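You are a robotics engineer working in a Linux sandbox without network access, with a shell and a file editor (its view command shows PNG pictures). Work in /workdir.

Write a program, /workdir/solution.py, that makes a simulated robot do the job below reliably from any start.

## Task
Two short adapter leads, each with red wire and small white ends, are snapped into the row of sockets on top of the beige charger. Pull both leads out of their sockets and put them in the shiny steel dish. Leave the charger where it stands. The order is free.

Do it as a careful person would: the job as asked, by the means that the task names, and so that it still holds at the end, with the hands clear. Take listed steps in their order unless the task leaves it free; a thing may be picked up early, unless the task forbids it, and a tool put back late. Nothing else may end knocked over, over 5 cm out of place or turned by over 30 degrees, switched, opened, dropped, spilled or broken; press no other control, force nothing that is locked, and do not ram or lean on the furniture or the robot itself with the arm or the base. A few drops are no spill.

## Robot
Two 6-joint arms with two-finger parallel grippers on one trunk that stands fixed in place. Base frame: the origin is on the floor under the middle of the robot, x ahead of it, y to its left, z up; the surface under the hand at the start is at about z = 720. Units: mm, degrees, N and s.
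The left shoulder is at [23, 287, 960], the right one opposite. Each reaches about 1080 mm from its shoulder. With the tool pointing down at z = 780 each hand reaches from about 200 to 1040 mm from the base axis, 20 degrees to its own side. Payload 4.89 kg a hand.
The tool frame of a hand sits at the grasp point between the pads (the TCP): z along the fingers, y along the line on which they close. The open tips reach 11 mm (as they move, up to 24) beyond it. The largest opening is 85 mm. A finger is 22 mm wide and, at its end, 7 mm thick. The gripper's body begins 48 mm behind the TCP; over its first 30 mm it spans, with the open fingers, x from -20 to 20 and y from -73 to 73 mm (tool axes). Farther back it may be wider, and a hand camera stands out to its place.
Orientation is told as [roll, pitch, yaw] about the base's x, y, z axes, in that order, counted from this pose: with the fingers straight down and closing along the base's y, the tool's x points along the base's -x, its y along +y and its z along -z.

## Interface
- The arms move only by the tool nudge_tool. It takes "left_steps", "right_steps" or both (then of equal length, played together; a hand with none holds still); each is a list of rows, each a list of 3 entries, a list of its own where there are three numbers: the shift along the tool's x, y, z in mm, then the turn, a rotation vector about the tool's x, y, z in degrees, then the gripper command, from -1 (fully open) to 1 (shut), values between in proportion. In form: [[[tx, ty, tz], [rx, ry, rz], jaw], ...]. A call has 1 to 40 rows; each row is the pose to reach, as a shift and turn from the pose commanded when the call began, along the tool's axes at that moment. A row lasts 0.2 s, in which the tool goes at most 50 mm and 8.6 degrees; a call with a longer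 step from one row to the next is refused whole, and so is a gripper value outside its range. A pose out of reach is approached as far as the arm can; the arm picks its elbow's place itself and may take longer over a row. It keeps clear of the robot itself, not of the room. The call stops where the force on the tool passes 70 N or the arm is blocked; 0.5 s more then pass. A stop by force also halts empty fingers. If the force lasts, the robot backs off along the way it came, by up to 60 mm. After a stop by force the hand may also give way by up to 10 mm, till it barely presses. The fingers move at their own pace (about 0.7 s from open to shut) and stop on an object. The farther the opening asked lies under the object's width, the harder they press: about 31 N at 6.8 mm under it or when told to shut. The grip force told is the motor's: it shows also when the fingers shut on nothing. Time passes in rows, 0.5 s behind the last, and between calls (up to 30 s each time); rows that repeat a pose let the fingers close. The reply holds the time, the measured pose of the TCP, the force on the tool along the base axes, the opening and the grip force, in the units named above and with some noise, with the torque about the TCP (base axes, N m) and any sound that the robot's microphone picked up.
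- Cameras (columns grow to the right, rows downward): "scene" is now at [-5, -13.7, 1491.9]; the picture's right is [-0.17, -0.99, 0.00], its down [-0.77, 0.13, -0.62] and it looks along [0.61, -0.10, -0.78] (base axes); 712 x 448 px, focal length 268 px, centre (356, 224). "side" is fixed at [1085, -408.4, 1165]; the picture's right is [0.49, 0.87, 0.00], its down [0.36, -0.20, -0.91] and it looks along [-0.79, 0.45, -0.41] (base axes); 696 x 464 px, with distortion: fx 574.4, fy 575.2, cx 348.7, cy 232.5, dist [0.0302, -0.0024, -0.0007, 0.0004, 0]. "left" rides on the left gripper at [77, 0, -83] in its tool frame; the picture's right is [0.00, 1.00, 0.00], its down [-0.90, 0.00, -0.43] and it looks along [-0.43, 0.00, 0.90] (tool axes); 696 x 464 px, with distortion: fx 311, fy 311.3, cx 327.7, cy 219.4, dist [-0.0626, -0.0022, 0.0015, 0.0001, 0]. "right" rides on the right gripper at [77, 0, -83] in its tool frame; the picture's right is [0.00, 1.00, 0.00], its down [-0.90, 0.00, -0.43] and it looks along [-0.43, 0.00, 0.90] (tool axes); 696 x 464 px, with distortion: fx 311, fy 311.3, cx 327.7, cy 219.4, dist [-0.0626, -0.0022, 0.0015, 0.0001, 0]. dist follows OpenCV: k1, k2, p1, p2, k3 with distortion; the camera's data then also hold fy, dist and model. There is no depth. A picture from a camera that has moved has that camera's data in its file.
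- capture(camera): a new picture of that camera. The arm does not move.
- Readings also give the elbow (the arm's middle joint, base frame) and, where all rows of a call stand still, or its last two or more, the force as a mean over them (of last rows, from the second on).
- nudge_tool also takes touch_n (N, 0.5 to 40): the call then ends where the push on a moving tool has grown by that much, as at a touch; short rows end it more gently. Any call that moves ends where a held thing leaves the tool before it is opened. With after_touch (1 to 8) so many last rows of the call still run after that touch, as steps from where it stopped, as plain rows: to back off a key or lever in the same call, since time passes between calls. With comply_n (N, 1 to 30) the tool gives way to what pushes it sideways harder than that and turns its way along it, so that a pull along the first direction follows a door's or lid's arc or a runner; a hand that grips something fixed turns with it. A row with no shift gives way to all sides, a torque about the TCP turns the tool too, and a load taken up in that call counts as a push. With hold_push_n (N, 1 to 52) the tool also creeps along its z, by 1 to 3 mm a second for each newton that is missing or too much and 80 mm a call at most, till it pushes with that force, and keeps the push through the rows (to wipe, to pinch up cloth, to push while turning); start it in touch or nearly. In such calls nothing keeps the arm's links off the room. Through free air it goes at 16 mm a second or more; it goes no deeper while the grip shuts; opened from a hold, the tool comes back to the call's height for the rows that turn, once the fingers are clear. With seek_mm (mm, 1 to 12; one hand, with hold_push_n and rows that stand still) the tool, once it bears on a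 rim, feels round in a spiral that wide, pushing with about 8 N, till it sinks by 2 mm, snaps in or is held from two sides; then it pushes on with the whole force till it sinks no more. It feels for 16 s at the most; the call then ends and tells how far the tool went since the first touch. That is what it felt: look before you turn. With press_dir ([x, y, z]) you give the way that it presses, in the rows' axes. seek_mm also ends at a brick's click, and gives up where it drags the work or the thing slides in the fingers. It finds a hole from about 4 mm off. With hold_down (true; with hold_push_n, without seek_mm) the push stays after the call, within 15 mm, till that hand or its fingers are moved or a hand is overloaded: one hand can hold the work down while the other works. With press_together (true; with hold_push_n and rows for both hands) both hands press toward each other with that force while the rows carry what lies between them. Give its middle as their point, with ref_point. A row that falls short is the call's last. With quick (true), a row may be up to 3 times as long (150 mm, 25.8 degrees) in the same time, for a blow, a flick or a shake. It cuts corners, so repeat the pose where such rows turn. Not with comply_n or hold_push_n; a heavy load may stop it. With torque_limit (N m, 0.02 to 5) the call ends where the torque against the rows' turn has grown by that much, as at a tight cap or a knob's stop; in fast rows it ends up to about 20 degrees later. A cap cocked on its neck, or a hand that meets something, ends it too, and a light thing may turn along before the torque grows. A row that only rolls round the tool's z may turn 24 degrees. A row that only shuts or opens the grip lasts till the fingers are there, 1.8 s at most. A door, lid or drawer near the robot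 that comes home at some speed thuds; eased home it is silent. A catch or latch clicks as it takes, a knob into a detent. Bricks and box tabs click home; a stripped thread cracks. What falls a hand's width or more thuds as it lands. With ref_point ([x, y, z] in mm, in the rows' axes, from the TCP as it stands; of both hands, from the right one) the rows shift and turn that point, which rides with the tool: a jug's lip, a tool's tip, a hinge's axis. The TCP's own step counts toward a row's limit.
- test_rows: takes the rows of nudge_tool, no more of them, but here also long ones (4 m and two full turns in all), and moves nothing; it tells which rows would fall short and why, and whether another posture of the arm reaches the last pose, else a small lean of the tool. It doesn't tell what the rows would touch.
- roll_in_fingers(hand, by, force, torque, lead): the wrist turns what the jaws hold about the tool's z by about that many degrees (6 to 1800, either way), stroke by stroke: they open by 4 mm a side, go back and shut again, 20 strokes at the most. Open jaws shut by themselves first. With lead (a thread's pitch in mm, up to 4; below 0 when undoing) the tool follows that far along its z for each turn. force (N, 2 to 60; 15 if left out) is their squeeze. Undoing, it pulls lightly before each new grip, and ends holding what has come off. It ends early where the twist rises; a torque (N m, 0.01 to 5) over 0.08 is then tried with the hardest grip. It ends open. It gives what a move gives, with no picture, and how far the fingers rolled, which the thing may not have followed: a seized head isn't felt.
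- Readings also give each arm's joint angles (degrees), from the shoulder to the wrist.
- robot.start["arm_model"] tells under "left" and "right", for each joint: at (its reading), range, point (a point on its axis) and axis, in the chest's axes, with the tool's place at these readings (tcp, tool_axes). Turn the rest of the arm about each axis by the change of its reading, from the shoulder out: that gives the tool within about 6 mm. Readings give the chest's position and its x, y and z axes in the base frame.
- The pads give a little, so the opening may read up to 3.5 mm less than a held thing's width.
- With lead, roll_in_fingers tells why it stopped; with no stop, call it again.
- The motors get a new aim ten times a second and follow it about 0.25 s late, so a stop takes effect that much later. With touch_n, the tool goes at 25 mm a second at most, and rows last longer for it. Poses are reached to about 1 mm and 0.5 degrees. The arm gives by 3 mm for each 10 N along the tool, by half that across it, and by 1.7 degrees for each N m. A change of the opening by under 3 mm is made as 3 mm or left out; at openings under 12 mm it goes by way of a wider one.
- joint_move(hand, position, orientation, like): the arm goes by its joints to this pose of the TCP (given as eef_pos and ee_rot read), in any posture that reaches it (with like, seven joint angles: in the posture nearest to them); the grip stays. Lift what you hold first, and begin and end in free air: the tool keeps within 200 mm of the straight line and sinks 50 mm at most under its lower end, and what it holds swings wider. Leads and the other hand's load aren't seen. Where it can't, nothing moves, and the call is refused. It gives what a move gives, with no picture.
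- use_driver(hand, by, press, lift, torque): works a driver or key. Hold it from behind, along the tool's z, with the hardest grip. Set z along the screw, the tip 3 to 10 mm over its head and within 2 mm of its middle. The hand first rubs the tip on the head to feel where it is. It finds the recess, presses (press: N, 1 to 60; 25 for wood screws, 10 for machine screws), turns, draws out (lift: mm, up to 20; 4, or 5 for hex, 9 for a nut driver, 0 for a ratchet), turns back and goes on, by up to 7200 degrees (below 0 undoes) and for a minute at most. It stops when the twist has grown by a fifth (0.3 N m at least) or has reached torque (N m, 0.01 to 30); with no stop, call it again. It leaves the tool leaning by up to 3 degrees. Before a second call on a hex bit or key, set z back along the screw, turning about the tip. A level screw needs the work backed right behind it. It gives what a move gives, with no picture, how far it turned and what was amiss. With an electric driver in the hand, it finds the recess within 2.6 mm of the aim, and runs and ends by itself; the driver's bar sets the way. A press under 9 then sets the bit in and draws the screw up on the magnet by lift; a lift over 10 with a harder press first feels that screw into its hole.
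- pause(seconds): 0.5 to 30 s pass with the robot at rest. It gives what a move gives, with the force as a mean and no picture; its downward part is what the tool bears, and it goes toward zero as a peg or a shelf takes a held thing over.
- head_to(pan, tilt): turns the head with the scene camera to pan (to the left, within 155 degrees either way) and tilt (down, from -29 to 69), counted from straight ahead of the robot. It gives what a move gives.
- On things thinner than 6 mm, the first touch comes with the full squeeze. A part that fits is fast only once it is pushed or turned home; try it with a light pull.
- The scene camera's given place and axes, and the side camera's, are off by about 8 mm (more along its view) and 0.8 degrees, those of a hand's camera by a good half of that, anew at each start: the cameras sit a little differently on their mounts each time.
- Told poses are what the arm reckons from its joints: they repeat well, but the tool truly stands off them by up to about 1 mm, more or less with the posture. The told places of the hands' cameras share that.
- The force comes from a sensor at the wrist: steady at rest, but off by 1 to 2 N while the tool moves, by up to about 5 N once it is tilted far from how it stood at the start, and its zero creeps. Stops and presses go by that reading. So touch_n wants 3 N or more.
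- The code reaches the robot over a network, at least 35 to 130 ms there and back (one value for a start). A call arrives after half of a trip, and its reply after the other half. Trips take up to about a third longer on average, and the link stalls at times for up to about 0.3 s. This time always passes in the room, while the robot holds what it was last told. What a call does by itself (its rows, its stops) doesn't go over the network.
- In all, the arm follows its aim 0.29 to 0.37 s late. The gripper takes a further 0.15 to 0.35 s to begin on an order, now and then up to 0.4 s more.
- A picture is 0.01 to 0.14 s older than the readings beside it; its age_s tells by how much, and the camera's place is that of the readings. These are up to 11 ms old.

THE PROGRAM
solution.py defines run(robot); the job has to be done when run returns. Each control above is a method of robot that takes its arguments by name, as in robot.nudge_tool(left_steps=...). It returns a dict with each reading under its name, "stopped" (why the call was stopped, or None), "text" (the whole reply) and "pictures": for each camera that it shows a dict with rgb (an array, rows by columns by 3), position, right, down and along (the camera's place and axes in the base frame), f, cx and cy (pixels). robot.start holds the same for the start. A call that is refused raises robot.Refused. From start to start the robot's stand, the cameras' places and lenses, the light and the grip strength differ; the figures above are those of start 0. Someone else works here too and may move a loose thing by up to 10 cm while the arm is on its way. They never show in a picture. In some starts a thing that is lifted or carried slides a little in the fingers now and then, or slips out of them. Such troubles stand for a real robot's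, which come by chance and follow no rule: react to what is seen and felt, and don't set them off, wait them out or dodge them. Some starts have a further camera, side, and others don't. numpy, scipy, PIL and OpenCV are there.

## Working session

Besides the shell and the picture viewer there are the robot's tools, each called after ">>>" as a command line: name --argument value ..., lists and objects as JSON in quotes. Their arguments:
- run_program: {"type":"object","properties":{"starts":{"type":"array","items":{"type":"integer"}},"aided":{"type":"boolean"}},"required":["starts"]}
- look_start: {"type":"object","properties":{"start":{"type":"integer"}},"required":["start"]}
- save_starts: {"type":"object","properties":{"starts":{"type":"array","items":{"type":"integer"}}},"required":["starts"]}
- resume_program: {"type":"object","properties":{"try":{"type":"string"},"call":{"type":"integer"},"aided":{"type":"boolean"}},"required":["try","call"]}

Start 0 reads:
clock: 0.0
left_eef_pos: [540.7, 146.3, 993.8]
left_ee_rot: [-0.1, 0.1, 0.0]
left_ft_force: [0.0, 0.0, 0.0]
left_wrist_torque: [0.0, 0.0, 0.0]
left_opening: 85.2
left_grip_force: 0.0
left_joint angles: [15.6, 9.7, 0.0, 101.7, 111.3, 89.9, 15.5]
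left_elbow: [126.9, 394.1, 1379.0]
right_eef_pos: [663.2, -264.2, 988.8]
right_ee_rot: [0.0, 0.1, 0.0]
right_ft_force: [0.0, 0.0, 0.0]
right_wrist_torque: [0.0, 0.0, 0.0]
right_opening: 85.2
right_grip_force: 0.2
right_joint angles: [2.1, 19.1, 0.0, 90.3, 109.4, 90.0, 2.1]
right_elbow: [198.8, -407.9, 1362.0]
chest position: [-0.0, -0.1, 959.9]
chest axes: [[1.0, -0.0002, 0.0], [0.0002, 1.0, 0.0], [0.0, 0.0, 1.0]]
head pan, tilt: [-9.6, 51.5]
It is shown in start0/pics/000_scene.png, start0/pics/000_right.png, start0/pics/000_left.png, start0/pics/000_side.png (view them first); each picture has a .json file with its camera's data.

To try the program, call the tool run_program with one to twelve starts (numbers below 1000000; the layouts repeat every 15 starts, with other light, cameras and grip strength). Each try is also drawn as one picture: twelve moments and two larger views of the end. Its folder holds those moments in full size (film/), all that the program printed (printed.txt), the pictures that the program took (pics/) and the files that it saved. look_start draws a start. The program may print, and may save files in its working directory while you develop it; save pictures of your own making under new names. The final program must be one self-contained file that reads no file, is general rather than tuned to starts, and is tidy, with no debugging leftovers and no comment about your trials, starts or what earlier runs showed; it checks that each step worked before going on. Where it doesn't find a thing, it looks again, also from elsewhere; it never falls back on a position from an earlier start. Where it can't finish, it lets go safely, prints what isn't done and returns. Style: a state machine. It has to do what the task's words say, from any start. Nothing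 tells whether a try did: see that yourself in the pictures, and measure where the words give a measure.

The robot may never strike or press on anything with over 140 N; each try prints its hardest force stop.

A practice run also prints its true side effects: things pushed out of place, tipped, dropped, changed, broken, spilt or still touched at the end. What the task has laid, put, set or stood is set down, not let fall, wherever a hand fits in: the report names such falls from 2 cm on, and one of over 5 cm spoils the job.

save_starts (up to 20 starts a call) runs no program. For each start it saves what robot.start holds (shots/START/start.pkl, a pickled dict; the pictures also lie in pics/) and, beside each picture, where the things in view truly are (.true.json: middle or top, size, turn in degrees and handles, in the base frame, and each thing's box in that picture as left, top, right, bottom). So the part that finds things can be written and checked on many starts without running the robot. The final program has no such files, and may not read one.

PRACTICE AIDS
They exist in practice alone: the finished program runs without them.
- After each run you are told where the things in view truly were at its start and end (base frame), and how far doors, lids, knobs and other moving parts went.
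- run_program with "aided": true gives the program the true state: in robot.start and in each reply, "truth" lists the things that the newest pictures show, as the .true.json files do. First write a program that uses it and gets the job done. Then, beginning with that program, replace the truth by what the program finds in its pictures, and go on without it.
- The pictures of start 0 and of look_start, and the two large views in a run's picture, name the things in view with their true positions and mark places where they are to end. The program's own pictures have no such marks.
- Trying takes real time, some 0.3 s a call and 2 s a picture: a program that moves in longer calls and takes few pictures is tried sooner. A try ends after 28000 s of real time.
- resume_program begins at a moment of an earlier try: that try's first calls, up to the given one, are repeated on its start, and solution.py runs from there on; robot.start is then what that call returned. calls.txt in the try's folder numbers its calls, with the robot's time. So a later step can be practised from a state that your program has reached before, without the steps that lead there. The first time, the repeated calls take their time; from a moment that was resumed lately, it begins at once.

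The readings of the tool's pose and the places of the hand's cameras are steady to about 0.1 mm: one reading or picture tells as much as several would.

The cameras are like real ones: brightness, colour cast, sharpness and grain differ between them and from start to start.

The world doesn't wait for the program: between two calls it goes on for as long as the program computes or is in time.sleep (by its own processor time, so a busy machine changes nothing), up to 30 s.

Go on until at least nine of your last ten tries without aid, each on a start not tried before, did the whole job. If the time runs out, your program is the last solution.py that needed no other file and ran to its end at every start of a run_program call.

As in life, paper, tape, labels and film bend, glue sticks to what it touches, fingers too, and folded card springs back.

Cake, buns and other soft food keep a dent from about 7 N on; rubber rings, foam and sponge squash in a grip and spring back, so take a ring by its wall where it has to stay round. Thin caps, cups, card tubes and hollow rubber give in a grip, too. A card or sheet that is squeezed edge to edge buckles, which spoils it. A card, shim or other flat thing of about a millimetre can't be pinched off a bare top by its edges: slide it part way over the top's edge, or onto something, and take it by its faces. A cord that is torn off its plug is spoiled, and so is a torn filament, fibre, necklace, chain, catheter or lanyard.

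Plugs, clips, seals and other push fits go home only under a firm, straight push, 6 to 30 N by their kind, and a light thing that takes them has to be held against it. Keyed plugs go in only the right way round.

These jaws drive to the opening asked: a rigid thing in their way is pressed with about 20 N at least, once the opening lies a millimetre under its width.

```bash
cd /workdir; ls -laR . | head -60; cat start0/pics/*.json; nproc; python3 -c "import cv2, scipy, numpy; print(cv2.__version__, scipy.__version__, numpy.__version__)"; pip list 2>/dev/null
```

```text
.:
total 16
drwxr-xr-x  4 agent agent 4096 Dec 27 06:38 .
drwxr-xr-x 22 root  root  4096 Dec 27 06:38 ..
drwxr-xr-x  2 agent agent 4096 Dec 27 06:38 pics
drwxr-xr-x  3 agent agent 4096 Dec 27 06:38 start0

./pics:
total 8
drwxr-xr-x 2 agent agent 4096 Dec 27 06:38 .
drwxr-xr-x 4 agent agent 4096 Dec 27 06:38 ..

./start0:
total 12
drwxr-xr-x 3 agent agent 4096 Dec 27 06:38 .
drwxr-xr-x 4 agent agent 4096 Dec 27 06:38 ..
drwxr-xr-x 2 agent agent 4096 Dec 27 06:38 pics

./start0/pics:
total 2148
drwxr-xr-x 2 agent agent   4096 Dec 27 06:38 .
drwxr-xr-x 3 agent agent   4096 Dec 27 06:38 ..
-rw-r--r-- 1 agent agent    272 Jan  1  1970 000_left.json
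-rw-r--r-- 1 agent agent 554802 Jan  1  1970 000_left.png
-rw-r--r-- 1 agent agent    273 Jan  1  1970 000_right.json
-rw-r--r-- 1 agent agent 488644 Jan  1  1970 000_right.png
-rw-r--r-- 1 agent agent    194 Jan  1  1970 000_scene.json
-rw-r--r-- 1 agent agent 587541 Jan  1  1970 000_scene.png
-rw-r--r-- 1 agent agent    275 Jan  1  1970 000_side.json
-rw-r--r-- 1 agent agent 536492 Jan  1  1970 000_side.png
{"position": [463.6, 147.7, 1078.1], "right": [0.0013, 1.0, -0.0015], "down": [0.9033, -0.0004, 0.429], "along": [0.429, -0.0019, -0.9033], "f": 311.0, "cx": 327.7, "cy": 219.4, "fy": 311.3, "dist": [-0.0626, -0.0022, 0.0015, 0.0001, 0], "model": "radial", "age_s": 0.046}{"position": [585.5, -263.5, 1073.6], "right": [0.0016, 1.0, -0.0005], "down": [0.9033, -0.0012, 0.429], "along": [0.429, -0.0011, -0.9033], "f": 311.0, "cx": 327.7, "cy": 219.4, "fy": 311.3, "dist": [-0.0626, -0.0022, 0.0015, 0.0001, 0], "model": "radial", "age_s": 0.045}{"position": [-5.0, -13.7, 1491.9], "right": [-0.1665, -0.986, 0.0], "down": [-0.7715, 0.1303, -0.6227], "along": [0.614, -0.1037, -0.7825], "f": 268.5, "cx": 356.0, "cy": 224.0, "age_s": 0.048}{"position": [1085.0, -408.4, 1165.0], "right": [0.4925, 0.8703, 0.0], "down": [0.361, -0.2043, -0.9099], "along": [-0.7919, 0.4481, -0.4148], "f": 574.4, "cx": 348.7, "cy": 232.5, "fy": 575.2, "dist": [0.0302, -0.0024, -0.0007, 0.0004, 0], "model": "radial", "age_s": 0.111}2
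4.12.0 1.16.1 2.3.5
```

View /workdir/start0/pics/000_scene.png

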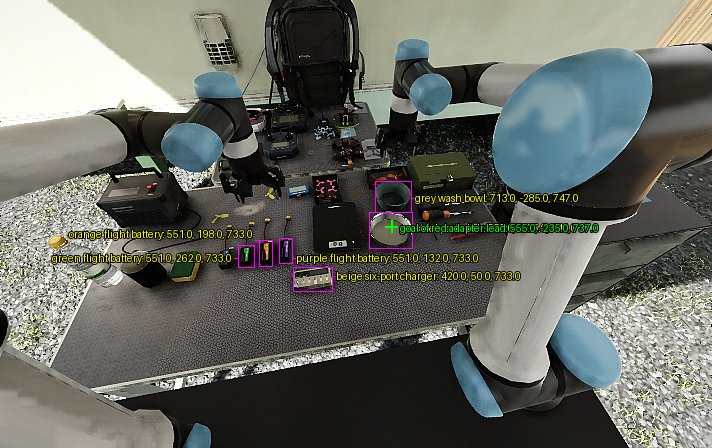

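View /workdir/start0/pics/000_right.png

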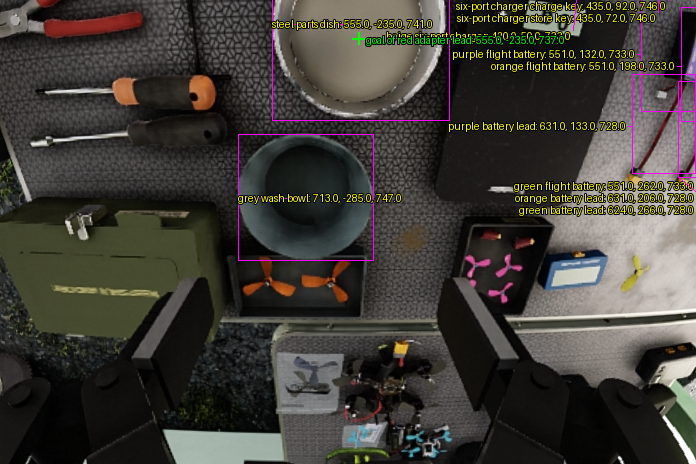

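View /workdir/start0/pics/000_left.png

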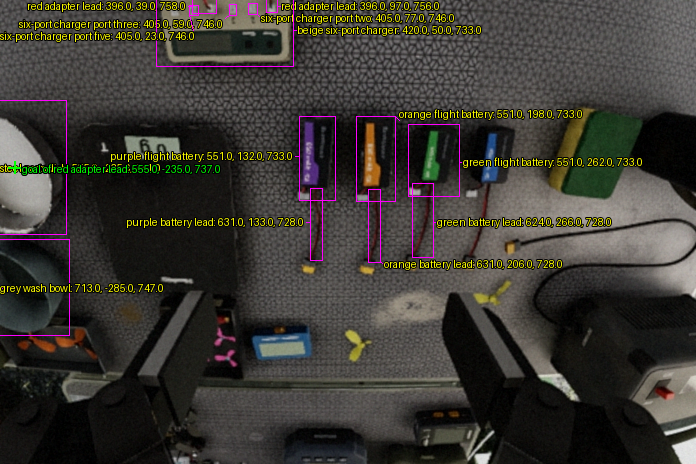

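View /workdir/start0/pics/000_side.png

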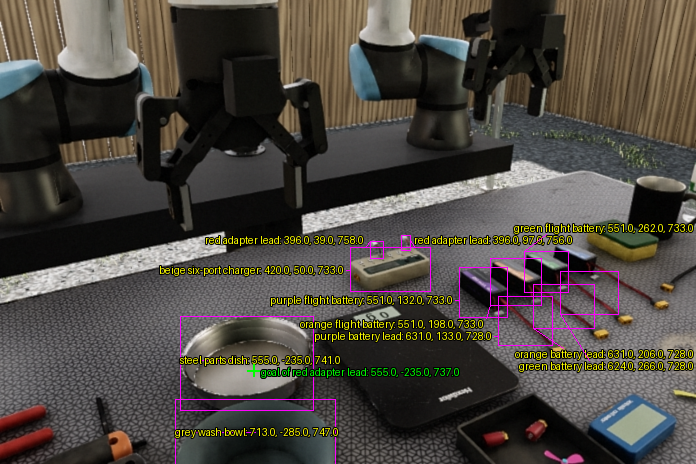

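>>> save_starts --starts '[0,1,2,3,4,5,6,7,8,9,10,11,12,13,14,15,16,17,18,19]'

```text
shots/0: start.pkl, pics/000_scene.true.json, pics/000_right.true.json, pics/000_left.true.json, pics/000_side.true.json
shots/1: start.pkl, pics/000_scene.true.json, pics/000_right.true.json, pics/000_left.true.json, pics/000_side.true.json
shots/2: start.pkl, pics/000_scene.true.json, pics/000_right.true.json, pics/000_left.true.json, pics/000_side.true.json
shots/3: start.pkl, pics/000_scene.true.json, pics/000_right.true.json, pics/000_left.true.json, pics/000_side.true.json
shots/4: start.pkl, pics/000_scene.true.json, pics/000_right.true.json, pics/000_left.true.json, pics/000_side.true.json
shots/5: start.pkl, pics/000_scene.true.json, pics/000_right.true.json, pics/000_left.true.json, pics/000_side.true.json
shots/6: start.pkl, pics/000_scene.true.json, pics/000_right.true.json, pics/000_left.true.json, pics/000_side.true.json
shots/7: start.pkl, pics/000_scene.true.json, pics/000_right.true.json, pics/000_left.true.json, pics/000_side.true.json
shots/8: start.pkl, pics/000_scene.true.json, pics/000_right.true.json, pics/000_left.true.json, pics/000_side.true.json
shots/9: start.pkl, pics/000_scene.true.json, pics/000_right.true.json, pics/000_left.true.json, pics/000_side.true.json
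shots/10: start.pkl, pics/000_scene.true.json, pics/000_right.true.json, pics/000_left.true.json, pics/000_side.true.json
shots/11: start.pkl, pics/000_scene.true.json, pics/000_right.true.json, pics/000_left.true.json, pics/000_side.true.json
shots/12: start.pkl, pics/000_scene.true.json, pics/000_right.true.json, pics/000_left.true.json, pics/000_side.true.json
shots/13: start.pkl, pics/000_scene.true.json, pics/000_right.true.json, pics/000_left.true.json, pics/000_side.true.json
shots/14: start.pkl, pics/000_scene.true.json, pics/000_right.true.json, pics/000_left.true.json, pics/000_side.true.json
shots/15: start.pkl, pics/000_scene.true.json, pics/000_right.true.json, pics/000_left.true.json, pics/000_side.true.json
shots/16: start.pkl, pics/000_scene.true.json, pics/000_right.true.json, pics/000_left.true.json, pics/000_side.true.json
shots/17: start.pkl, pics/000_scene.true.json, pics/000_right.true.json, pics/000_left.true.json, pics/000_side.true.json
shots/18: start.pkl, pics/000_scene.true.json, pics/000_right.true.json, pics/000_left.true.json, pics/000_side.true.json
shots/19: start.pkl, pics/000_scene.true.json, pics/000_right.true.json, pics/000_left.true.json, pics/000_side.true.json
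```

```bash
cd /workdir; ls shots/0 shots/0/pics; cat shots/0/pics/000_scene.true.json; echo; cat shots/0/pics/000_left.true.json; echo; python3 -c "
import pickle
d=pickle.load(open('shots/0/start.pkl','rb'))
for k,v in d.items():
    if k=='pictures':
        for c,p in v.items(): print(c,{a:(b if a!='rgb' else b.shape) for a,b in p.items()})
    else: print(repr(k),repr(v))
"
```

```text
shots/0:
pics
start.pkl

shots/0/pics:
000_left.json
000_left.png
000_left.true.json
000_right.json
000_right.png
000_right.true.json
000_scene.json
000_scene.png
000_scene.true.json
000_side.json
000_side.png
000_side.true.json
{"time_s": 0.0, "things": [{"name": "red adapter lead", "centre": [396.0, 39.0, 758.0], "size": [9.0, 24.0, 19.0], "yaw": -90.0, "tilt": 0, "foot_top_z": [748.0, 767.0]}, {"name": "steel parts dish", "centre": [555.0, -235.0, 741.0], "size": [150.0, 146.0, 42.0], "yaw": -90.0, "tilt": 0, "foot_top_z": [720.0, 762.0], "box": [369, 212, 412, 248]}, {"name": "red adapter lead", "centre": [396.0, 97.0, 756.0], "size": [9.0, 24.0, 16.0], "yaw": -90.0, "tilt": 0, "foot_top_z": [748.0, 764.0]}, {"name": "grey wash bowl", "centre": [713.0, -285.0, 747.0], "size": [140.0, 136.0, 53.0], "yaw": -90.0, "tilt": 0, "foot_top_z": [720.0, 773.0], "box": [375, 181, 411, 212]}, {"name": "purple flight battery", "centre": [551.0, 132.0, 733.0], "size": [96.0, 35.0, 27.0], "yaw": -4.0, "tilt": 0, "foot_top_z": [720.0, 747.0], "box": [279, 238, 292, 263]}, {"name": "orange flight battery", "centre": [551.0, 198.0, 733.0], "size": [96.0, 35.0, 27.0], "yaw": 1.0, "tilt": 0, "foot_top_z": [720.0, 747.0], "box": [259, 240, 272, 266]}, {"name": "six-port charger charge key", "centre": [435.0, 92.0, 746.0], "handles": [[435.0, 92.0, 748.0]], "moves": "slides", "axis": [0.0, 0.0, -1.0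], "now": -0.0, "shut_open": [0.0, 2.0]}, {"name": "six-port charger store key", "centre": [435.0, 72.0, 746.0], "handles": [[435.0, 72.0, 748.0]], "moves": "slides", "axis": [0.0, 0.0, -1.0], "now": -0.0, "shut_open": [0.0, 2.0]}, {"name": "purple battery lead", "centre": [631.0, 133.0, 728.0], "corners": [[685.0, 125.0, 724.0], [577.0, 132.0, 738.0], [577.0, 132.0, 738.0], [685.0, 125.0, 724.0]], "top_z": 738.0}, {"name": "green flight battery", "centre": [551.0, 262.0, 733.0], "size": [82.0, 35.0, 27.0], "yaw": -2.0, "tilt": 0, "foot_top_z": [720.0, 747.0], "box": [238, 245, 254, 267]}, {"name": "orange battery lead", "centre": [631.0, 206.0, 728.0], "corners": [[685.0, 202.0, 724.0], [685.0, 202.0, 724.0], [577.0, 201.0, 738.0], [577.0, 201.0, 738.0]], "top_z": 738.0}, {"name": "six-port charger port two", "centre": [405.0, 77.0, 746.0], "moves": "slides", "axis": [0.0, 0.0, -1.0], "now": -0.0, "shut_open": [0.0, 0.0]}, {"name": "six-port charger port three", "centre": [405.0, 59.0, 746.0], "moves": "slides", "axis": [0.0, 0.0, -1.0], "now": -0.0, "shut_open": [0.0, 0.0]}, {"name": "green battery lead", "centre": [624.0, 266.0, 728.0], "corners": [[678.0, 260.0, 724.0], [570.0, 264.0, 738.0], [570.0, 264.0, 738.0], [678.0, 260.0, 724.0]], "top_z": 738.0}, {"name": "beige six-port charger", "centre": [420.0, 50.0, 733.0], "size": [118.0, 58.0, 26.0], "yaw": -90.0, "tilt": 0, "foot_top_z": [720.0, 746.0], "box": [293, 267, 332, 291]}, {"name": "six-port charger port five", "centre": [405.0, 23.0, 746.0], "moves": "slides", "axis": [0.0, 0.0, -1.0], "now": -0.0, "shut_open": [0.0, 0.0]}]}
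{"time_s": 0.0, "things": [{"name": "red adapter lead", "centre": [396.0, 39.0, 758.0], "size": [9.0, 24.0, 19.0], "yaw": -90.0, "tilt": 0, "foot_top_z": [748.0, 767.0], "box": [192, -24, 216, 13]}, {"name": "steel parts dish", "centre": [555.0, -235.0, 741.0], "size": [150.0, 146.0, 42.0], "yaw": -90.0, "tilt": 0, "foot_top_z": [720.0, 762.0], "box": [-63, 100, 66, 234]}, {"name": "red adapter lead", "centre": [396.0, 97.0, 756.0], "size": [9.0, 24.0, 16.0], "yaw": -90.0, "tilt": 0, "foot_top_z": [748.0, 764.0], "box": [266, -25, 277, 12]}, {"name": "grey wash bowl", "centre": [713.0, -285.0, 747.0], "size": [140.0, 136.0, 53.0], "yaw": -90.0, "tilt": 0, "foot_top_z": [720.0, 773.0], "box": [-43, 239, 69, 335]}, {"name": "purple flight battery", "centre": [551.0, 132.0, 733.0], "size": [96.0, 35.0, 27.0], "yaw": -4.0, "tilt": 0, "foot_top_z": [720.0, 747.0], "box": [299, 116, 335, 200]}, {"name": "orange flight battery", "centre": [551.0, 198.0, 733.0], "size": [96.0, 35.0, 27.0], "yaw": 1.0, "tilt": 0, "foot_top_z": [720.0, 747.0], "box": [356, 116, 395, 201]}, {"name": "six-port charger charge key", "centre": [435.0, 92.0, 746.0], "handles": [[435.0, 92.0, 748.0]], "moves": "slides", "axis": [0.0, 0.0, -1.0], "now": -0.0, "shut_open": [0.0, 2.0]}, {"name": "six-port charger store key", "centre": [435.0, 72.0, 746.0], "handles": [[435.0, 72.0, 748.0]], "moves": "slides", "axis": [0.0, 0.0, -1.0], "now": -0.0, "shut_open": [0.0, 2.0]}, {"name": "purple battery lead", "centre": [631.0, 133.0, 728.0], "corners": [[685.0, 125.0, 724.0], [577.0, 132.0, 738.0], [577.0, 132.0, 738.0], [685.0, 125.0, 724.0]], "top_z": 738.0, "box": [310, 188, 322, 260]}, {"name": "green flight battery", "centre": [551.0, 262.0, 733.0], "size": [82.0, 35.0, 27.0], "yaw": -2.0, "tilt": 0, "foot_top_z":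 [720.0, 747.0], "box": [408, 124, 459, 196]}, {"name": "orange battery lead", "centre": [631.0, 206.0, 728.0], "corners": [[685.0, 202.0, 724.0], [685.0, 202.0, 724.0], [577.0, 201.0, 738.0], [577.0, 201.0, 738.0]], "top_z": 738.0, "box": [368, 189, 380, 262]}, {"name": "six-port charger port two", "centre": [405.0, 77.0, 746.0], "moves": "slides", "axis": [0.0, 0.0, -1.0], "now": -0.0, "shut_open": [0.0, 0.0], "box": [248, 3, 257, 14]}, {"name": "six-port charger port three", "centre": [405.0, 59.0, 746.0], "moves": "slides", "axis": [0.0, 0.0, -1.0], "now": -0.0, "shut_open": [0.0, 0.0], "box": [229, 4, 236, 15]}, {"name": "green battery lead", "centre": [624.0, 266.0, 728.0], "corners": [[678.0, 260.0, 724.0], [570.0, 264.0, 738.0], [570.0, 264.0, 738.0], [678.0, 260.0, 724.0]], "top_z": 738.0, "box": [412, 183, 433, 257]}, {"name": "beige six-port charger", "centre": [420.0, 50.0, 733.0], "size": [118.0, 58.0, 26.0], "yaw": -90.0, "tilt": 0, "foot_top_z": [720.0, 746.0], "box": [156, -10, 293, 66]}, {"name": "six-port charger port five", "centre": [405.0, 23.0, 746.0], "moves": "slides", "axis": [0.0, 0.0, -1.0], "now": -0.0, "shut_open": [0.0, 0.0], "box": [189, 5, 198, 15]}]}
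'stopped' None
'text' 'clock: 0.0\nleft_eef_pos: [540.7, 146.3, 993.8]\nleft_ee_rot: [-0.1, 0.1, 0.0]\nleft_ft_force: [0.0, 0.0, 0.0]\nleft_wrist_torque: [0.0, 0.0, 0.0]\nleft_opening: 85.2\nleft_grip_force: 0.0\nleft_joint angles: [15.6, 9.7, 0.0, 101.7, 111.3, 89.9, 15.5]\nleft_elbow: [126.9, 394.1, 1379.0]\nright_eef_pos: [663.2, -264.2, 988.8]\nright_ee_rot: [0.0, 0.1, 0.0]\nright_ft_force: [0.0, 0.0, 0.0]\nright_wrist_torque: [0.0, 0.0, 0.0]\nright_opening: 85.2\nright_grip_force: 0.2\nright_joint angles: [2.1, 19.1, 0.0, 90.3, 109.4, 90.0, 2.1]\nright_elbow: [198.8, -407.9, 1362.0]\nchest position: [-0.0, -0.1, 959.9]\nchest axes: [[1.0, -0.0002, 0.0], [0.0002, 1.0, 0.0], [0.0, 0.0, 1.0]]\nhead pan, tilt: [-9.6, 51.5]'
'clock' 0.0
'left_eef_pos' [540.7, 146.3, 993.8]
'left_ee_rot' [-0.1, 0.1, 0.0]
'left_ft_force' [0.0, 0.0, 0.0]
'left_wrist_torque' [0.0, 0.0, 0.0]
'left_opening' 85.2
'left_grip_force' 0.0
'left_joint angles' [15.6, 9.7, 0.0, 101.7, 111.3, 89.9, 15.5]
'left_elbow' [126.9, 394.1, 1379.0]
'right_eef_pos' [663.2, -264.2, 988.8]
'right_ee_rot' [0.0, 0.1, 0.0]
'right_ft_force' [0.0, 0.0, 0.0]
'right_wrist_torque' [0.0, 0.0, 0.0]
'right_opening' 85.2
'right_grip_force' 0.2
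'right_joint angles' [2.1, 19.1, 0.0, 90.3, 109.4, 90.0, 2.1]
'right_elbow' [198.8, -407.9, 1362.0]
'chest position' [-0.0, -0.1, 959.9]
'chest axes' [[1.0, -0.0002, 0.0], [0.0002, 1.0, 0.0], [0.0, 0.0, 1.0]]
'head pan, tilt' [-9.6, 51.5]
scene {'position': array([  -5. ,  -13.7, 1491.9]), 'right': array([-0.1665, -0.986 ,  0.    ]), 'down': array([-0.7715,  0.1303, -0.6227]), 'along': array([ 0.614 , -0.1037, -0.7825]), 'f': 268.5, 'cx': 356.0, 'cy': 224.0, 'age_s': 0.048, 'rgb': (448, 712, 3)}
right {'position': array([ 585.5, -263.5, 1073.6]), 'right': array([ 1.6e-03,  1.0e+00, -5.0e-04]), 'down': array([ 0.9033, -0.0012,  0.429 ]), 'along': array([ 0.429 , -0.0011, -0.9033]), 'f': 311.0, 'cx': 327.7, 'cy': 219.4, 'fy': 311.3, 'dist': array([-0.0626, -0.0022,  0.0015,  0.0001,  0.    ]), 'model': 'radial', 'age_s': 0.045, 'rgb': (464, 696, 3)}
left {'position': array([ 463.6,  147.7, 1078.1]), 'right': array([ 0.0013,  1.    , -0.0015]), 'down': array([ 9.033e-01, -4.000e-04,  4.290e-01]), 'along': array([ 0.429 , -0.0019, -0.9033]), 'f': 311.0, 'cx': 327.7, 'cy': 219.4, 'fy': 311.3, 'dist': array([-0.0626, -0.0022,  0.0015,  0.0001,  0.    ]), 'model': 'radial', 'age_s': 0.046, 'rgb': (464, 696, 3)}
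side {'position': array([1085. , -408.4, 1165. ]), 'right': array([0.4925, 0.8703, 0.    ]), 'down': array([ 0.361 , -0.2043, -0.9099]), 'along': array([-0.7919,  0.4481, -0.4148]), 'f': 574.4, 'cx': 348.7, 'cy': 232.5, 'fy': 575.2, 'dist': array([ 0.0302, -0.0024, -0.0007,  0.0004,  0.    ]), 'model': 'radial', 'age_s': 0.111, 'rgb': (464, 696, 3)}
'arm_model' {'left': {'at': [15.57, 9.69, 0.0, 101.7, 111.34, 89.89, 15.55], 'range': [[-170.0, 170.0], [-95.0, 112.0], [0.0, 0.0], [2.0, 164.0], [-66.0, 273.0], [-170.0, 170.0], [-175.0, 175.0]], 'point': [[60.0, 420.0, 0.0], [23.0, 287.1, 0.0], [23.0, 287.1, 0.0], [127.0, 394.1, 418.9], [478.6, 296.1, 276.0], [444.5, 173.7, 276.0], [540.7, 146.7, 176.0]], 'axis': [[0.0, 0.0, -1.0], [0.2684, 0.9633, 0.0], [0.0, 0.0, 0.0], [0.2684, 0.9633, 0.0], [-0.2684, -0.9633, 0.0], [0.9633, -0.2684, -0.0007], [0.0012, 0.0016, 1.0]], 'slides': [False, False, False, False, False, False, False], 'tcp': [540.6, 146.5, 33.9], 'tool_axes': [[-1.0, 0.0004, 0.0012], [0.0004, 1.0, -0.0016], [-0.0012, -0.0016, -1.0]]}, 'right': {'at': [2.11, 19.13, 0.0, 90.31, 109.35, 90.04, 2.15], 'range': [[-170.0, 170.0], [-95.0, 112.0], [0.0, 0.0], [2.0, 164.0], [-66.0, 273.0], [-170.0, 170.0], [-175.0, 175.0]], 'point': [[60.0, -420.0, 0.0], [54.9, -282.1, 0.0], [54.9, -282.1, 0.0], [198.9, -407.9, 401.5], [568.3, -394.3, 271.1], [563.7, -267.4, 271.1], [663.5, -263.8, 170.9]], 'axis': [[0.0, 0.0, 1.0], [-0.0368, 0.9993, 0.0], [0.0, 0.0, 0.0], [-0.0368, 0.9993, 0.0], [0.0368, -0.9993, 0.0], [-0.9993, -0.0368, 0.0015], [-0.0014, -0.0008, -1.0]], 'slides': [False, False, False, False, False, False, False], 'tcp': [663.2, -263.9, 28.9], 'tool_axes': [[-1.0, 0.0007, 0.0014], [0.0007, 1.0, -0.0008], [-0.0014, -0.0008, -1.0]]}}
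```

```bash
cd /workdir; cat > summ.py <<'E'
import pickle,json,glob,sys
import numpy as np
for s in map(int,sys.argv[1:]):
    d=pickle.load(open(f'shots/{s}/start.pkl','rb'))
    print('== start',s,'L',d['left_eef_pos'],d['left_ee_rot'],'R',d['right_eef_pos'],d['right_ee_rot'],'head',d['head pan, tilt'],list(d['pictures']), d['chest position'])
    seen={}
    for f in glob.glob(f'shots/{s}/pics/*.true.json'):
        for t in json.load(open(f))['things']:
            seen[(t['name'],tuple(t.get('centre',[])))]=t
    for (n,c),t in sorted(seen.items()):
        if 'batter' in n and s>3: continue
        print('   ',n,c,t.get('size',''),t.get('yaw',''),t.get('tilt',''),t.get('foot_top_z',''))
E
python3 summ.py $(seq 0 19) | grep -v "key\|batter"
```

```text
== start 0 L [540.7, 146.3, 993.8] [-0.1, 0.1, 0.0] R [663.2, -264.2, 988.8] [0.0, 0.1, 0.0] head [-9.6, 51.5] ['scene', 'right', 'left', 'side'] [-0.0, -0.1, 959.9]
    beige six-port charger (420.0, 50.0, 733.0) [118.0, 58.0, 26.0] -90.0 0 [720.0, 746.0]
    grey wash bowl (713.0, -285.0, 747.0) [140.0, 136.0, 53.0] -90.0 0 [720.0, 773.0]
    red adapter lead (396.0, 39.0, 758.0) [9.0, 24.0, 19.0] -90.0 0 [748.0, 767.0]
    red adapter lead (396.0, 97.0, 756.0) [9.0, 24.0, 16.0] -90.0 0 [748.0, 764.0]
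    six-port charger port five (405.0, 23.0, 746.0)    
    six-port charger port three (405.0, 59.0, 746.0)    
    six-port charger port two (405.0, 77.0, 746.0)    
    steel parts dish (555.0, -235.0, 741.0) [150.0, 146.0, 42.0] -90.0 0 [720.0, 762.0]
== start 1 L [666.7, 412.3, 1074.1] [0.0, 0.0, 0.0] R [603.2, -224.1, 1025.4] [0.0, 0.0, 0.0] head [16.9, 44.0] ['scene', 'right', 'left', 'side'] [0.0, 0.0, 960.0]
    cross screwdriver (655.0, -380.0, 735.0) [204.0, 34.0, 31.0] -92.0 0 [720.0, 751.0]
    grey wash bowl (763.0, -185.0, 747.0) [140.0, 136.0, 53.0] -90.0 0 [720.0, 773.0]
    nut driver (700.0, -385.0, 735.0) [229.0, 34.0, 30.0] -87.0 0 [720.0, 750.0]
    pliers (567.0, -432.0, 728.0) [173.0, 40.0, 16.0] -85.0 1 [718.0, 737.0]
    power supply plug (713.0, 491.0, 724.0) [16.0, 8.0, 18.0] -164.0 90 [720.0, 728.0]
    red adapter lead (446.0, 139.0, 758.0) [9.0, 24.0, 19.0] -90.0 0 [748.0, 767.0]
    red adapter lead (446.0, 197.0, 756.0) [9.0, 24.0, 16.0] -90.0 0 [748.0, 764.0]
    steel parts dish (605.0, -135.0, 741.0) [150.0, 146.0, 42.0] -90.0 0 [720.0, 762.0]
== start 2 L [574.1, 289.8, 1067.5] [-0.1, 0.0, 0.0] R [625.0, -252.0, 1074.8] [0.0, 0.0, 0.0] head [-26.8, 44.8] ['scene', 'right', 'left', 'side'] [-0.1, -0.1, 959.9]
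    cross screwdriver (655.0, -430.0, 735.0) [204.0, 34.0, 31.0] -92.0 0 [720.0, 751.0]
    grey wash bowl (763.0, -235.0, 747.0) [140.0, 136.0, 53.0] -90.0 0 [720.0, 773.0]
    red adapter lead (446.0, 89.0, 758.0) [9.0, 24.0, 19.0] -90.0 0 [748.0, 767.0]
    red adapter lead (446.0, 147.0, 756.0) [9.0, 24.0, 16.0] -90.0 0 [748.0, 764.0]
    steel parts dish (605.0, -185.0, 741.0) [150.0, 146.0, 42.0] -90.0 0 [720.0, 762.0]
== start 3 L [531.6, 177.9, 1046.5] [0.0, 0.0, 0.0] R [589.3, -239.2, 1018.5] [0.1, 0.0, 0.0] head [-14.9, 56.7] ['scene', 'right', 'left', 'side'] [-0.1, -0.1, 960.1]
    grey wash bowl (713.0, -285.0, 747.0) [140.0, 136.0, 53.0] -90.0 0 [720.0, 773.0]
    kitchen scale (620.0, -50.0, 729.0) [170.0, 220.0, 18.0] -93.0 0 [720.0, 738.0]
    kitchen scale tare button (531.0, -101.0, 739.0)    
    red adapter lead (396.0, 39.0, 758.0) [9.0, 24.0, 19.0] -90.0 0 [748.0, 767.0]
    red adapter lead (396.0, 97.0, 756.0) [9.0, 24.0, 16.0] -90.0 0 [748.0, 764.0]
    six-port charger port two (405.0, 77.0, 746.0)    
    steel parts dish (555.0, -235.0, 741.0) [150.0, 146.0, 42.0] -90.0 0 [720.0, 762.0]
== start 4 L [566.5, 381.6, 1009.1] [0.0, -0.1, 0.0] R [637.9, -170.9, 1042.9] [0.0, 0.0, 0.0] head [-4.1, 58.8] ['scene', 'right', 'left', 'side'] [-0.0, 0.0, 959.9]
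    grey wash bowl (763.0, -185.0, 747.0) [140.0, 136.0, 53.0] -90.0 0 [720.0, 773.0]
    power supply plug (713.0, 491.0, 724.0) [16.0, 8.0, 18.0] -164.0 90 [720.0, 728.0]
    red adapter lead (446.0, 139.0, 758.0) [9.0, 24.0, 19.0] -90.0 0 [748.0, 767.0]
    red adapter lead (446.0, 197.0, 756.0) [9.0, 24.0, 16.0] -90.0 0 [748.0, 764.0]
    sponge (585.0, 550.0, 736.0)    
    steel parts dish (605.0, -135.0, 741.0) [150.0, 146.0, 42.0] -90.0 0 [720.0, 762.0]
== start 5 L [535.6, 260.9, 1026.4] [0.0, 0.0, 0.0] R [646.4, -178.5, 1011.5] [0.0, 0.0, 0.0] head [-3.5, 61.5] ['scene', 'right', 'left', 'side'] [0.1, 0.1, 960.0]
    grey wash bowl (763.0, -235.0, 747.0) [140.0, 136.0, 53.0] -90.0 0 [720.0, 773.0]
    kitchen scale (670.0, 0.0, 729.0) [170.0, 220.0, 18.0] -93.0 0 [720.0, 738.0]
    kitchen scale tare button (581.0, -51.0, 739.0)    
    red adapter lead (446.0, 89.0, 758.0) [9.0, 24.0, 19.0] -90.0 0 [748.0, 767.0]
    red adapter lead (446.0, 147.0, 756.0) [9.0, 24.0, 16.0] -90.0 0 [748.0, 764.0]
    six-port charger port three (455.0, 109.0, 746.0)    
    six-port charger port two (455.0, 127.0, 746.0)    
    steel parts dish (605.0, -185.0, 741.0) [150.0, 146.0, 42.0] -90.0 0 [720.0, 762.0]
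== start 6 L [537.9, 158.3, 1007.5] [0.0, 0.0, 0.0] R [664.1, -355.4, 1044.2] [-0.2, -0.1, 0.0] head [-24.0, 46.2] ['scene', 'right', 'left', 'side'] [0.1, 0.1, 960.1]
    beige six-port charger (420.0, 50.0, 733.0) [118.0, 58.0, 26.0] -90.0 0 [720.0, 746.0]
    grey wash bowl (713.0, -285.0, 747.0) [140.0, 136.0, 53.0] -90.0 0 [720.0, 773.0]
    red adapter lead (396.0, 39.0, 758.0) [9.0, 24.0, 19.0] -90.0 0 [748.0, 767.0]
    red adapter lead (396.0, 97.0, 756.0) [9.0, 24.0, 16.0] -90.0 0 [748.0, 764.0]
    six-port charger port three (405.0, 59.0, 746.0)    
    six-port charger port two (405.0, 77.0, 746.0)    
    steel parts dish (555.0, -235.0, 741.0) [150.0, 146.0, 42.0] -90.0 0 [720.0, 762.0]
== start 7 L [663.2, 382.3, 997.9] [0.0, 0.0, 0.0] R [579.2, -220.6, 1030.6] [0.0, 0.0, 0.0] head [7.6, 49.9] ['scene', 'right', 'left', 'side'] [-0.1, 0.0, 960.0]
    power supply plug (713.0, 491.0, 724.0) [16.0, 8.0, 18.0] -164.0 90 [720.0, 728.0]
    red adapter lead (446.0, 139.0, 758.0) [9.0, 24.0, 19.0] -90.0 0 [748.0, 767.0]
    red adapter lead (446.0, 197.0, 756.0) [9.0, 24.0, 16.0] -90.0 0 [748.0, 764.0]
    steel parts dish (605.0, -135.0, 741.0) [150.0, 146.0, 42.0] -90.0 0 [720.0, 762.0]
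== start 8 L [644.3, 315.6, 1069.1] [-0.1, -0.1, 0.0] R [516.0, -218.7, 1010.7] [0.0, 0.0, 0.0] head [-22.3, 63.5] ['scene', 'right', 'left', 'side'] [0.0, 0.1, 960.2]
    kitchen scale tare button (581.0, -51.0, 739.0)    
    red adapter lead (446.0, 89.0, 758.0) [9.0, 24.0, 19.0] -90.0 0 [748.0, 767.0]
    red adapter lead (446.0, 147.0, 756.0) [9.0, 24.0, 16.0] -90.0 0 [748.0, 764.0]
    steel parts dish (605.0, -185.0, 741.0) [150.0, 146.0, 42.0] -90.0 0 [720.0, 762.0]
== start 9 L [542.0, 263.2, 991.8] [0.0, 0.0, 0.0] R [525.6, -194.9, 1076.5] [0.1, 0.0, 0.0] head [-17.1, 52.9] ['scene', 'right', 'left', 'side'] [0.1, 0.0, 960.0]
    beige six-port charger (470.0, 150.0, 733.0) [118.0, 58.0, 26.0] -90.0 0 [720.0, 746.0]
    red adapter lead (446.0, 139.0, 758.0) [9.0, 24.0, 19.0] -90.0 0 [748.0, 767.0]
    red adapter lead (446.0, 197.0, 756.0) [9.0, 24.0, 16.0] -90.0 0 [748.0, 764.0]
    six-port charger port five (455.0, 123.0, 746.0)    
    six-port charger port six (455.0, 105.0, 746.0)    
    six-port charger port three (455.0, 159.0, 746.0)    
    six-port charger port two (455.0, 177.0, 746.0)    
    steel parts dish (605.0, -135.0, 741.0) [150.0, 146.0, 42.0] -90.0 0 [720.0, 762.0]
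== start 10 L [663.9, 243.1, 1015.0] [0.0, 0.0, 0.0] R [570.6, -233.4, 1000.7] [0.0, 0.0, 0.0] head [7.5, 54.9] ['scene', 'right', 'left', 'side'] [-0.1, 0.2, 960.1]
    kitchen scale tare button (581.0, -51.0, 739.0)    
    red adapter lead (446.0, 89.0, 758.0) [9.0, 24.0, 19.0] -90.0 0 [748.0, 767.0]
    red adapter lead (446.0, 147.0, 756.0) [9.0, 24.0, 16.0] -90.0 0 [748.0, 764.0]
    steel parts dish (605.0, -185.0, 741.0) [150.0, 146.0, 42.0] -90.0 0 [720.0, 762.0]
== start 11 L [651.5, 364.0, 1017.0] [0.0, 0.0, -0.1] R [550.8, -103.2, 1007.7] [0.0, 0.0, 0.0] head [-7.4, 59.2] ['scene', 'right', 'left', 'side'] [0.1, -0.1, 960.1]
    kitchen scale tare button (581.0, -1.0, 739.0)    
    power supply plug (713.0, 491.0, 724.0) [16.0, 8.0, 18.0] -164.0 90 [720.0, 728.0]
    red adapter lead (446.0, 139.0, 758.0) [9.0, 24.0, 19.0] -90.0 0 [748.0, 767.0]
    red adapter lead (446.0, 197.0, 756.0) [9.0, 24.0, 16.0] -90.0 0 [748.0, 764.0]
    steel parts dish (605.0, -135.0, 741.0) [150.0, 146.0, 42.0] -90.0 0 [720.0, 762.0]
== start 12 L [690.6, 300.2, 995.0] [0.0, 0.0, 0.0] R [641.2, -197.9, 1004.6] [0.0, 0.0, 0.0] head [2.1, 43.0] ['scene', 'right', 'left', 'side'] [-0.1, 0.1, 960.0]
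    grey wash bowl (763.0, -235.0, 747.0) [140.0, 136.0, 53.0] -90.0 0 [720.0, 773.0]
    red adapter lead (446.0, 89.0, 758.0) [9.0, 24.0, 19.0] -90.0 0 [748.0, 767.0]
    red adapter lead (446.0, 147.0, 756.0) [9.0, 24.0, 16.0] -90.0 0 [748.0, 764.0]
    steel parts dish (605.0, -185.0, 741.0) [150.0, 146.0, 42.0] -90.0 0 [720.0, 762.0]
== start 13 L [700.1, 364.1, 979.4] [0.1, 0.0, 0.0] R [708.6, -336.7, 1011.5] [0.0, 0.0, 0.0] head [-21.0, 47.4] ['scene', 'right', 'left', 'side'] [-0.1, -0.2, 959.9]
    broken yellow propeller (791.0, 428.0, 723.0) [58.0, 46.0, 6.0] -90.0 0 [720.0, 726.0]
    cross screwdriver (655.0, -430.0, 735.0) [204.0, 34.0, 31.0] -92.0 0 [720.0, 751.0]
    power supply plug (712.0, 441.0, 724.0) [16.0, 8.0, 18.0] -164.0 90 [720.0, 728.0]
    red adapter lead (446.0, 89.0, 758.0) [9.0, 24.0, 19.0] -90.0 0 [748.0, 767.0]
    red adapter lead (446.0, 147.0, 756.0) [9.0, 24.0, 16.0] -90.0 0 [748.0, 764.0]
    steel parts dish (605.0, -185.0, 741.0) [150.0, 146.0, 42.0] -90.0 0 [720.0, 762.0]
== start 14 L [561.6, 200.7, 1054.5] [0.0, 0.0, 0.0] R [535.6, -164.2, 1051.0] [0.0, 0.0, 0.0] head [14.5, 58.8] ['scene', 'right', 'left', 'side'] [-0.0, 0.1, 960.1]
    beige six-port charger (470.0, 100.0, 733.0) [118.0, 58.0, 26.0] -90.0 0 [720.0, 746.0]
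    kitchen scale tare button (581.0, -51.0, 739.0)    
    red adapter lead (446.0, 89.0, 758.0) [9.0, 24.0, 19.0] -90.0 0 [748.0, 767.0]
    red adapter lead (446.0, 147.0, 756.0) [9.0, 24.0, 16.0] -90.0 0 [748.0, 764.0]
    six-port charger port five (455.0, 73.0, 746.0)    
    six-port charger port six (455.0, 55.0, 746.0)    
    six-port charger port three (455.0, 109.0, 746.0)    
    steel parts dish (605.0, -185.0, 741.0) [150.0, 146.0, 42.0] -90.0 0 [720.0, 762.0]
== start 15 L [665.2, 169.2, 1003.6] [0.0, 0.0, 0.0] R [666.7, -362.7, 1008.9] [-0.2, -0.1, 0.0] head [-3.2, 64.1] ['scene', 'right', 'left', 'side'] [-0.0, -0.0, 959.7]
    cross screwdriver (605.0, -480.0, 735.0) [204.0, 34.0, 31.0] -92.0 0 [720.0, 751.0]
    grey wash bowl (713.0, -285.0, 747.0) [140.0, 136.0, 53.0] -90.0 0 [720.0, 773.0]
    nut driver (650.0, -485.0, 735.0) [229.0, 34.0, 30.0] -87.0 0 [720.0, 750.0]
    red adapter lead (396.0, 39.0, 758.0) [9.0, 24.0, 19.0] -90.0 0 [748.0, 767.0]
    red adapter lead (396.0, 97.0, 756.0) [9.0, 24.0, 16.0] -90.0 0 [748.0, 764.0]
    steel parts dish (555.0, -235.0, 741.0) [150.0, 146.0, 42.0] -90.0 0 [720.0, 762.0]
== start 16 L [526.2, 364.4, 1020.3] [0.1, 0.0, 0.0] R [545.1, -130.1, 1044.3] [0.0, 0.0, 0.0] head [-6.3, 59.2] ['scene', 'right', 'left', 'side'] [0.1, -0.2, 959.8]
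    beige six-port charger (470.0, 150.0, 733.0) [118.0, 58.0, 26.0] -90.0 0 [720.0, 746.0]
    kitchen scale tare button (581.0, -1.0, 739.0)    
    red adapter lead (446.0, 139.0, 758.0) [9.0, 24.0, 19.0] -90.0 0 [748.0, 767.0]
    red adapter lead (446.0, 197.0, 756.0) [9.0, 24.0, 16.0] -90.0 0 [748.0, 764.0]
    sponge (585.0, 550.0, 736.0)    
    steel parts dish (605.0, -135.0, 741.0) [150.0, 146.0, 42.0] -90.0 0 [720.0, 762.0]
== start 17 L [521.0, 207.3, 999.9] [0.0, 0.0, 0.0] R [538.7, -153.9, 1064.8] [0.1, 0.0, 0.0] head [-12.3, 58.2] ['scene', 'right', 'left', 'side'] [-0.0, -0.2, 960.1]
    beige six-port charger (470.0, 100.0, 733.0) [118.0, 58.0, 26.0] -90.0 0 [720.0, 746.0]
    kitchen scale tare button (581.0, -51.0, 739.0)    
    red adapter lead (446.0, 89.0, 758.0) [9.0, 24.0, 19.0] -90.0 0 [748.0, 767.0]
    red adapter lead (446.0, 147.0, 756.0) [9.0, 24.0, 16.0] -90.0 0 [748.0, 764.0]
    six-port charger power inlet (470.0, 42.0, 732.0)    
    steel parts dish (605.0, -185.0, 741.0) [150.0, 146.0, 42.0] -90.0 0 [720.0, 762.0]
== start 18 L [623.4, 229.0, 1047.9] [0.0, 0.0, 0.0] R [628.6, -390.5, 1053.0] [-0.3, 0.0, 0.1] head [-32.7, 63.9] ['scene', 'right', 'left', 'side'] [0.1, -0.1, 959.9]
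    cross screwdriver (605.0, -480.0, 735.0) [204.0, 34.0, 31.0] -92.0 0 [720.0, 751.0]
    nut driver (650.0, -485.0, 735.0) [229.0, 34.0, 30.0] -87.0 0 [720.0, 750.0]
    red adapter lead (396.0, 39.0, 758.0) [9.0, 24.0, 19.0] -90.0 0 [748.0, 767.0]
    red adapter lead (396.0, 97.0, 756.0) [9.0, 24.0, 16.0] -90.0 0 [748.0, 764.0]
    steel parts dish (555.0, -235.0, 741.0) [150.0, 146.0, 42.0] -90.0 0 [720.0, 762.0]
== start 19 L [611.3, 357.5, 1050.6] [0.0, 0.0, -0.1] R [553.1, -93.4, 988.5] [0.1, -0.1, 0.0] head [3.6, 47.7] ['scene', 'right', 'left', 'side'] [0.0, -0.2, 960.1]
    grey wash bowl (763.0, -185.0, 747.0) [140.0, 136.0, 53.0] -90.0 0 [720.0, 773.0]
    kitchen scale (670.0, 50.0, 729.0) [170.0, 220.0, 18.0] -93.0 0 [720.0, 738.0]
    kitchen scale tare button (581.0, -1.0, 739.0)    
    red adapter lead (446.0, 139.0, 758.0) [9.0, 24.0, 19.0] -90.0 0 [748.0, 767.0]
    red adapter lead (446.0, 197.0, 756.0) [9.0, 24.0, 16.0] -90.0 0 [748.0, 764.0]
    six-port charger port five (455.0, 123.0, 746.0)    
    six-port charger port six (455.0, 105.0, 746.0)    
    six-port charger power inlet (470.0, 92.0, 732.0)    
    steel parts dish (605.0, -135.0, 741.0) [150.0, 146.0, 42.0] -90.0 0 [720.0, 762.0]
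```

```bash
cd /workdir; cat > mont.py <<'E'
import cv2,sys,numpy as np,pickle
cam=sys.argv[1]; out=sys.argv[2]; ss=list(map(int,sys.argv[3:]))
ims=[]
for s in ss:
    d=pickle.load(open(f'shots/{s}/start.pkl','rb'))
    if cam not in d['pictures']: continue
    im=d['pictures'][cam]['rgb'][:,:,::-1].copy()
    im=cv2.resize(im,(712,448)) if im.shape[:2]!=(448,712) else im
    cv2.putText(im,str(s),(5,25),0,0.8,(0,255,255),2)
    ims.append(im)
while len(ims)%2: ims.append(ims[0]*0)
cv2.imwrite(out,np.vstack([np.hstack(ims[i:i+2]) for i in range(0,len(ims),2)]))
E
mkdir -p v; python3 mont.py scene v/a.png 0 1 2 3 4 5;python3 mont.py scene v/b.png 6 7 8 9 10 11; python3 mont.py scene v/c.png 12 13 14 15 16 17
```

```text
(no output)
```

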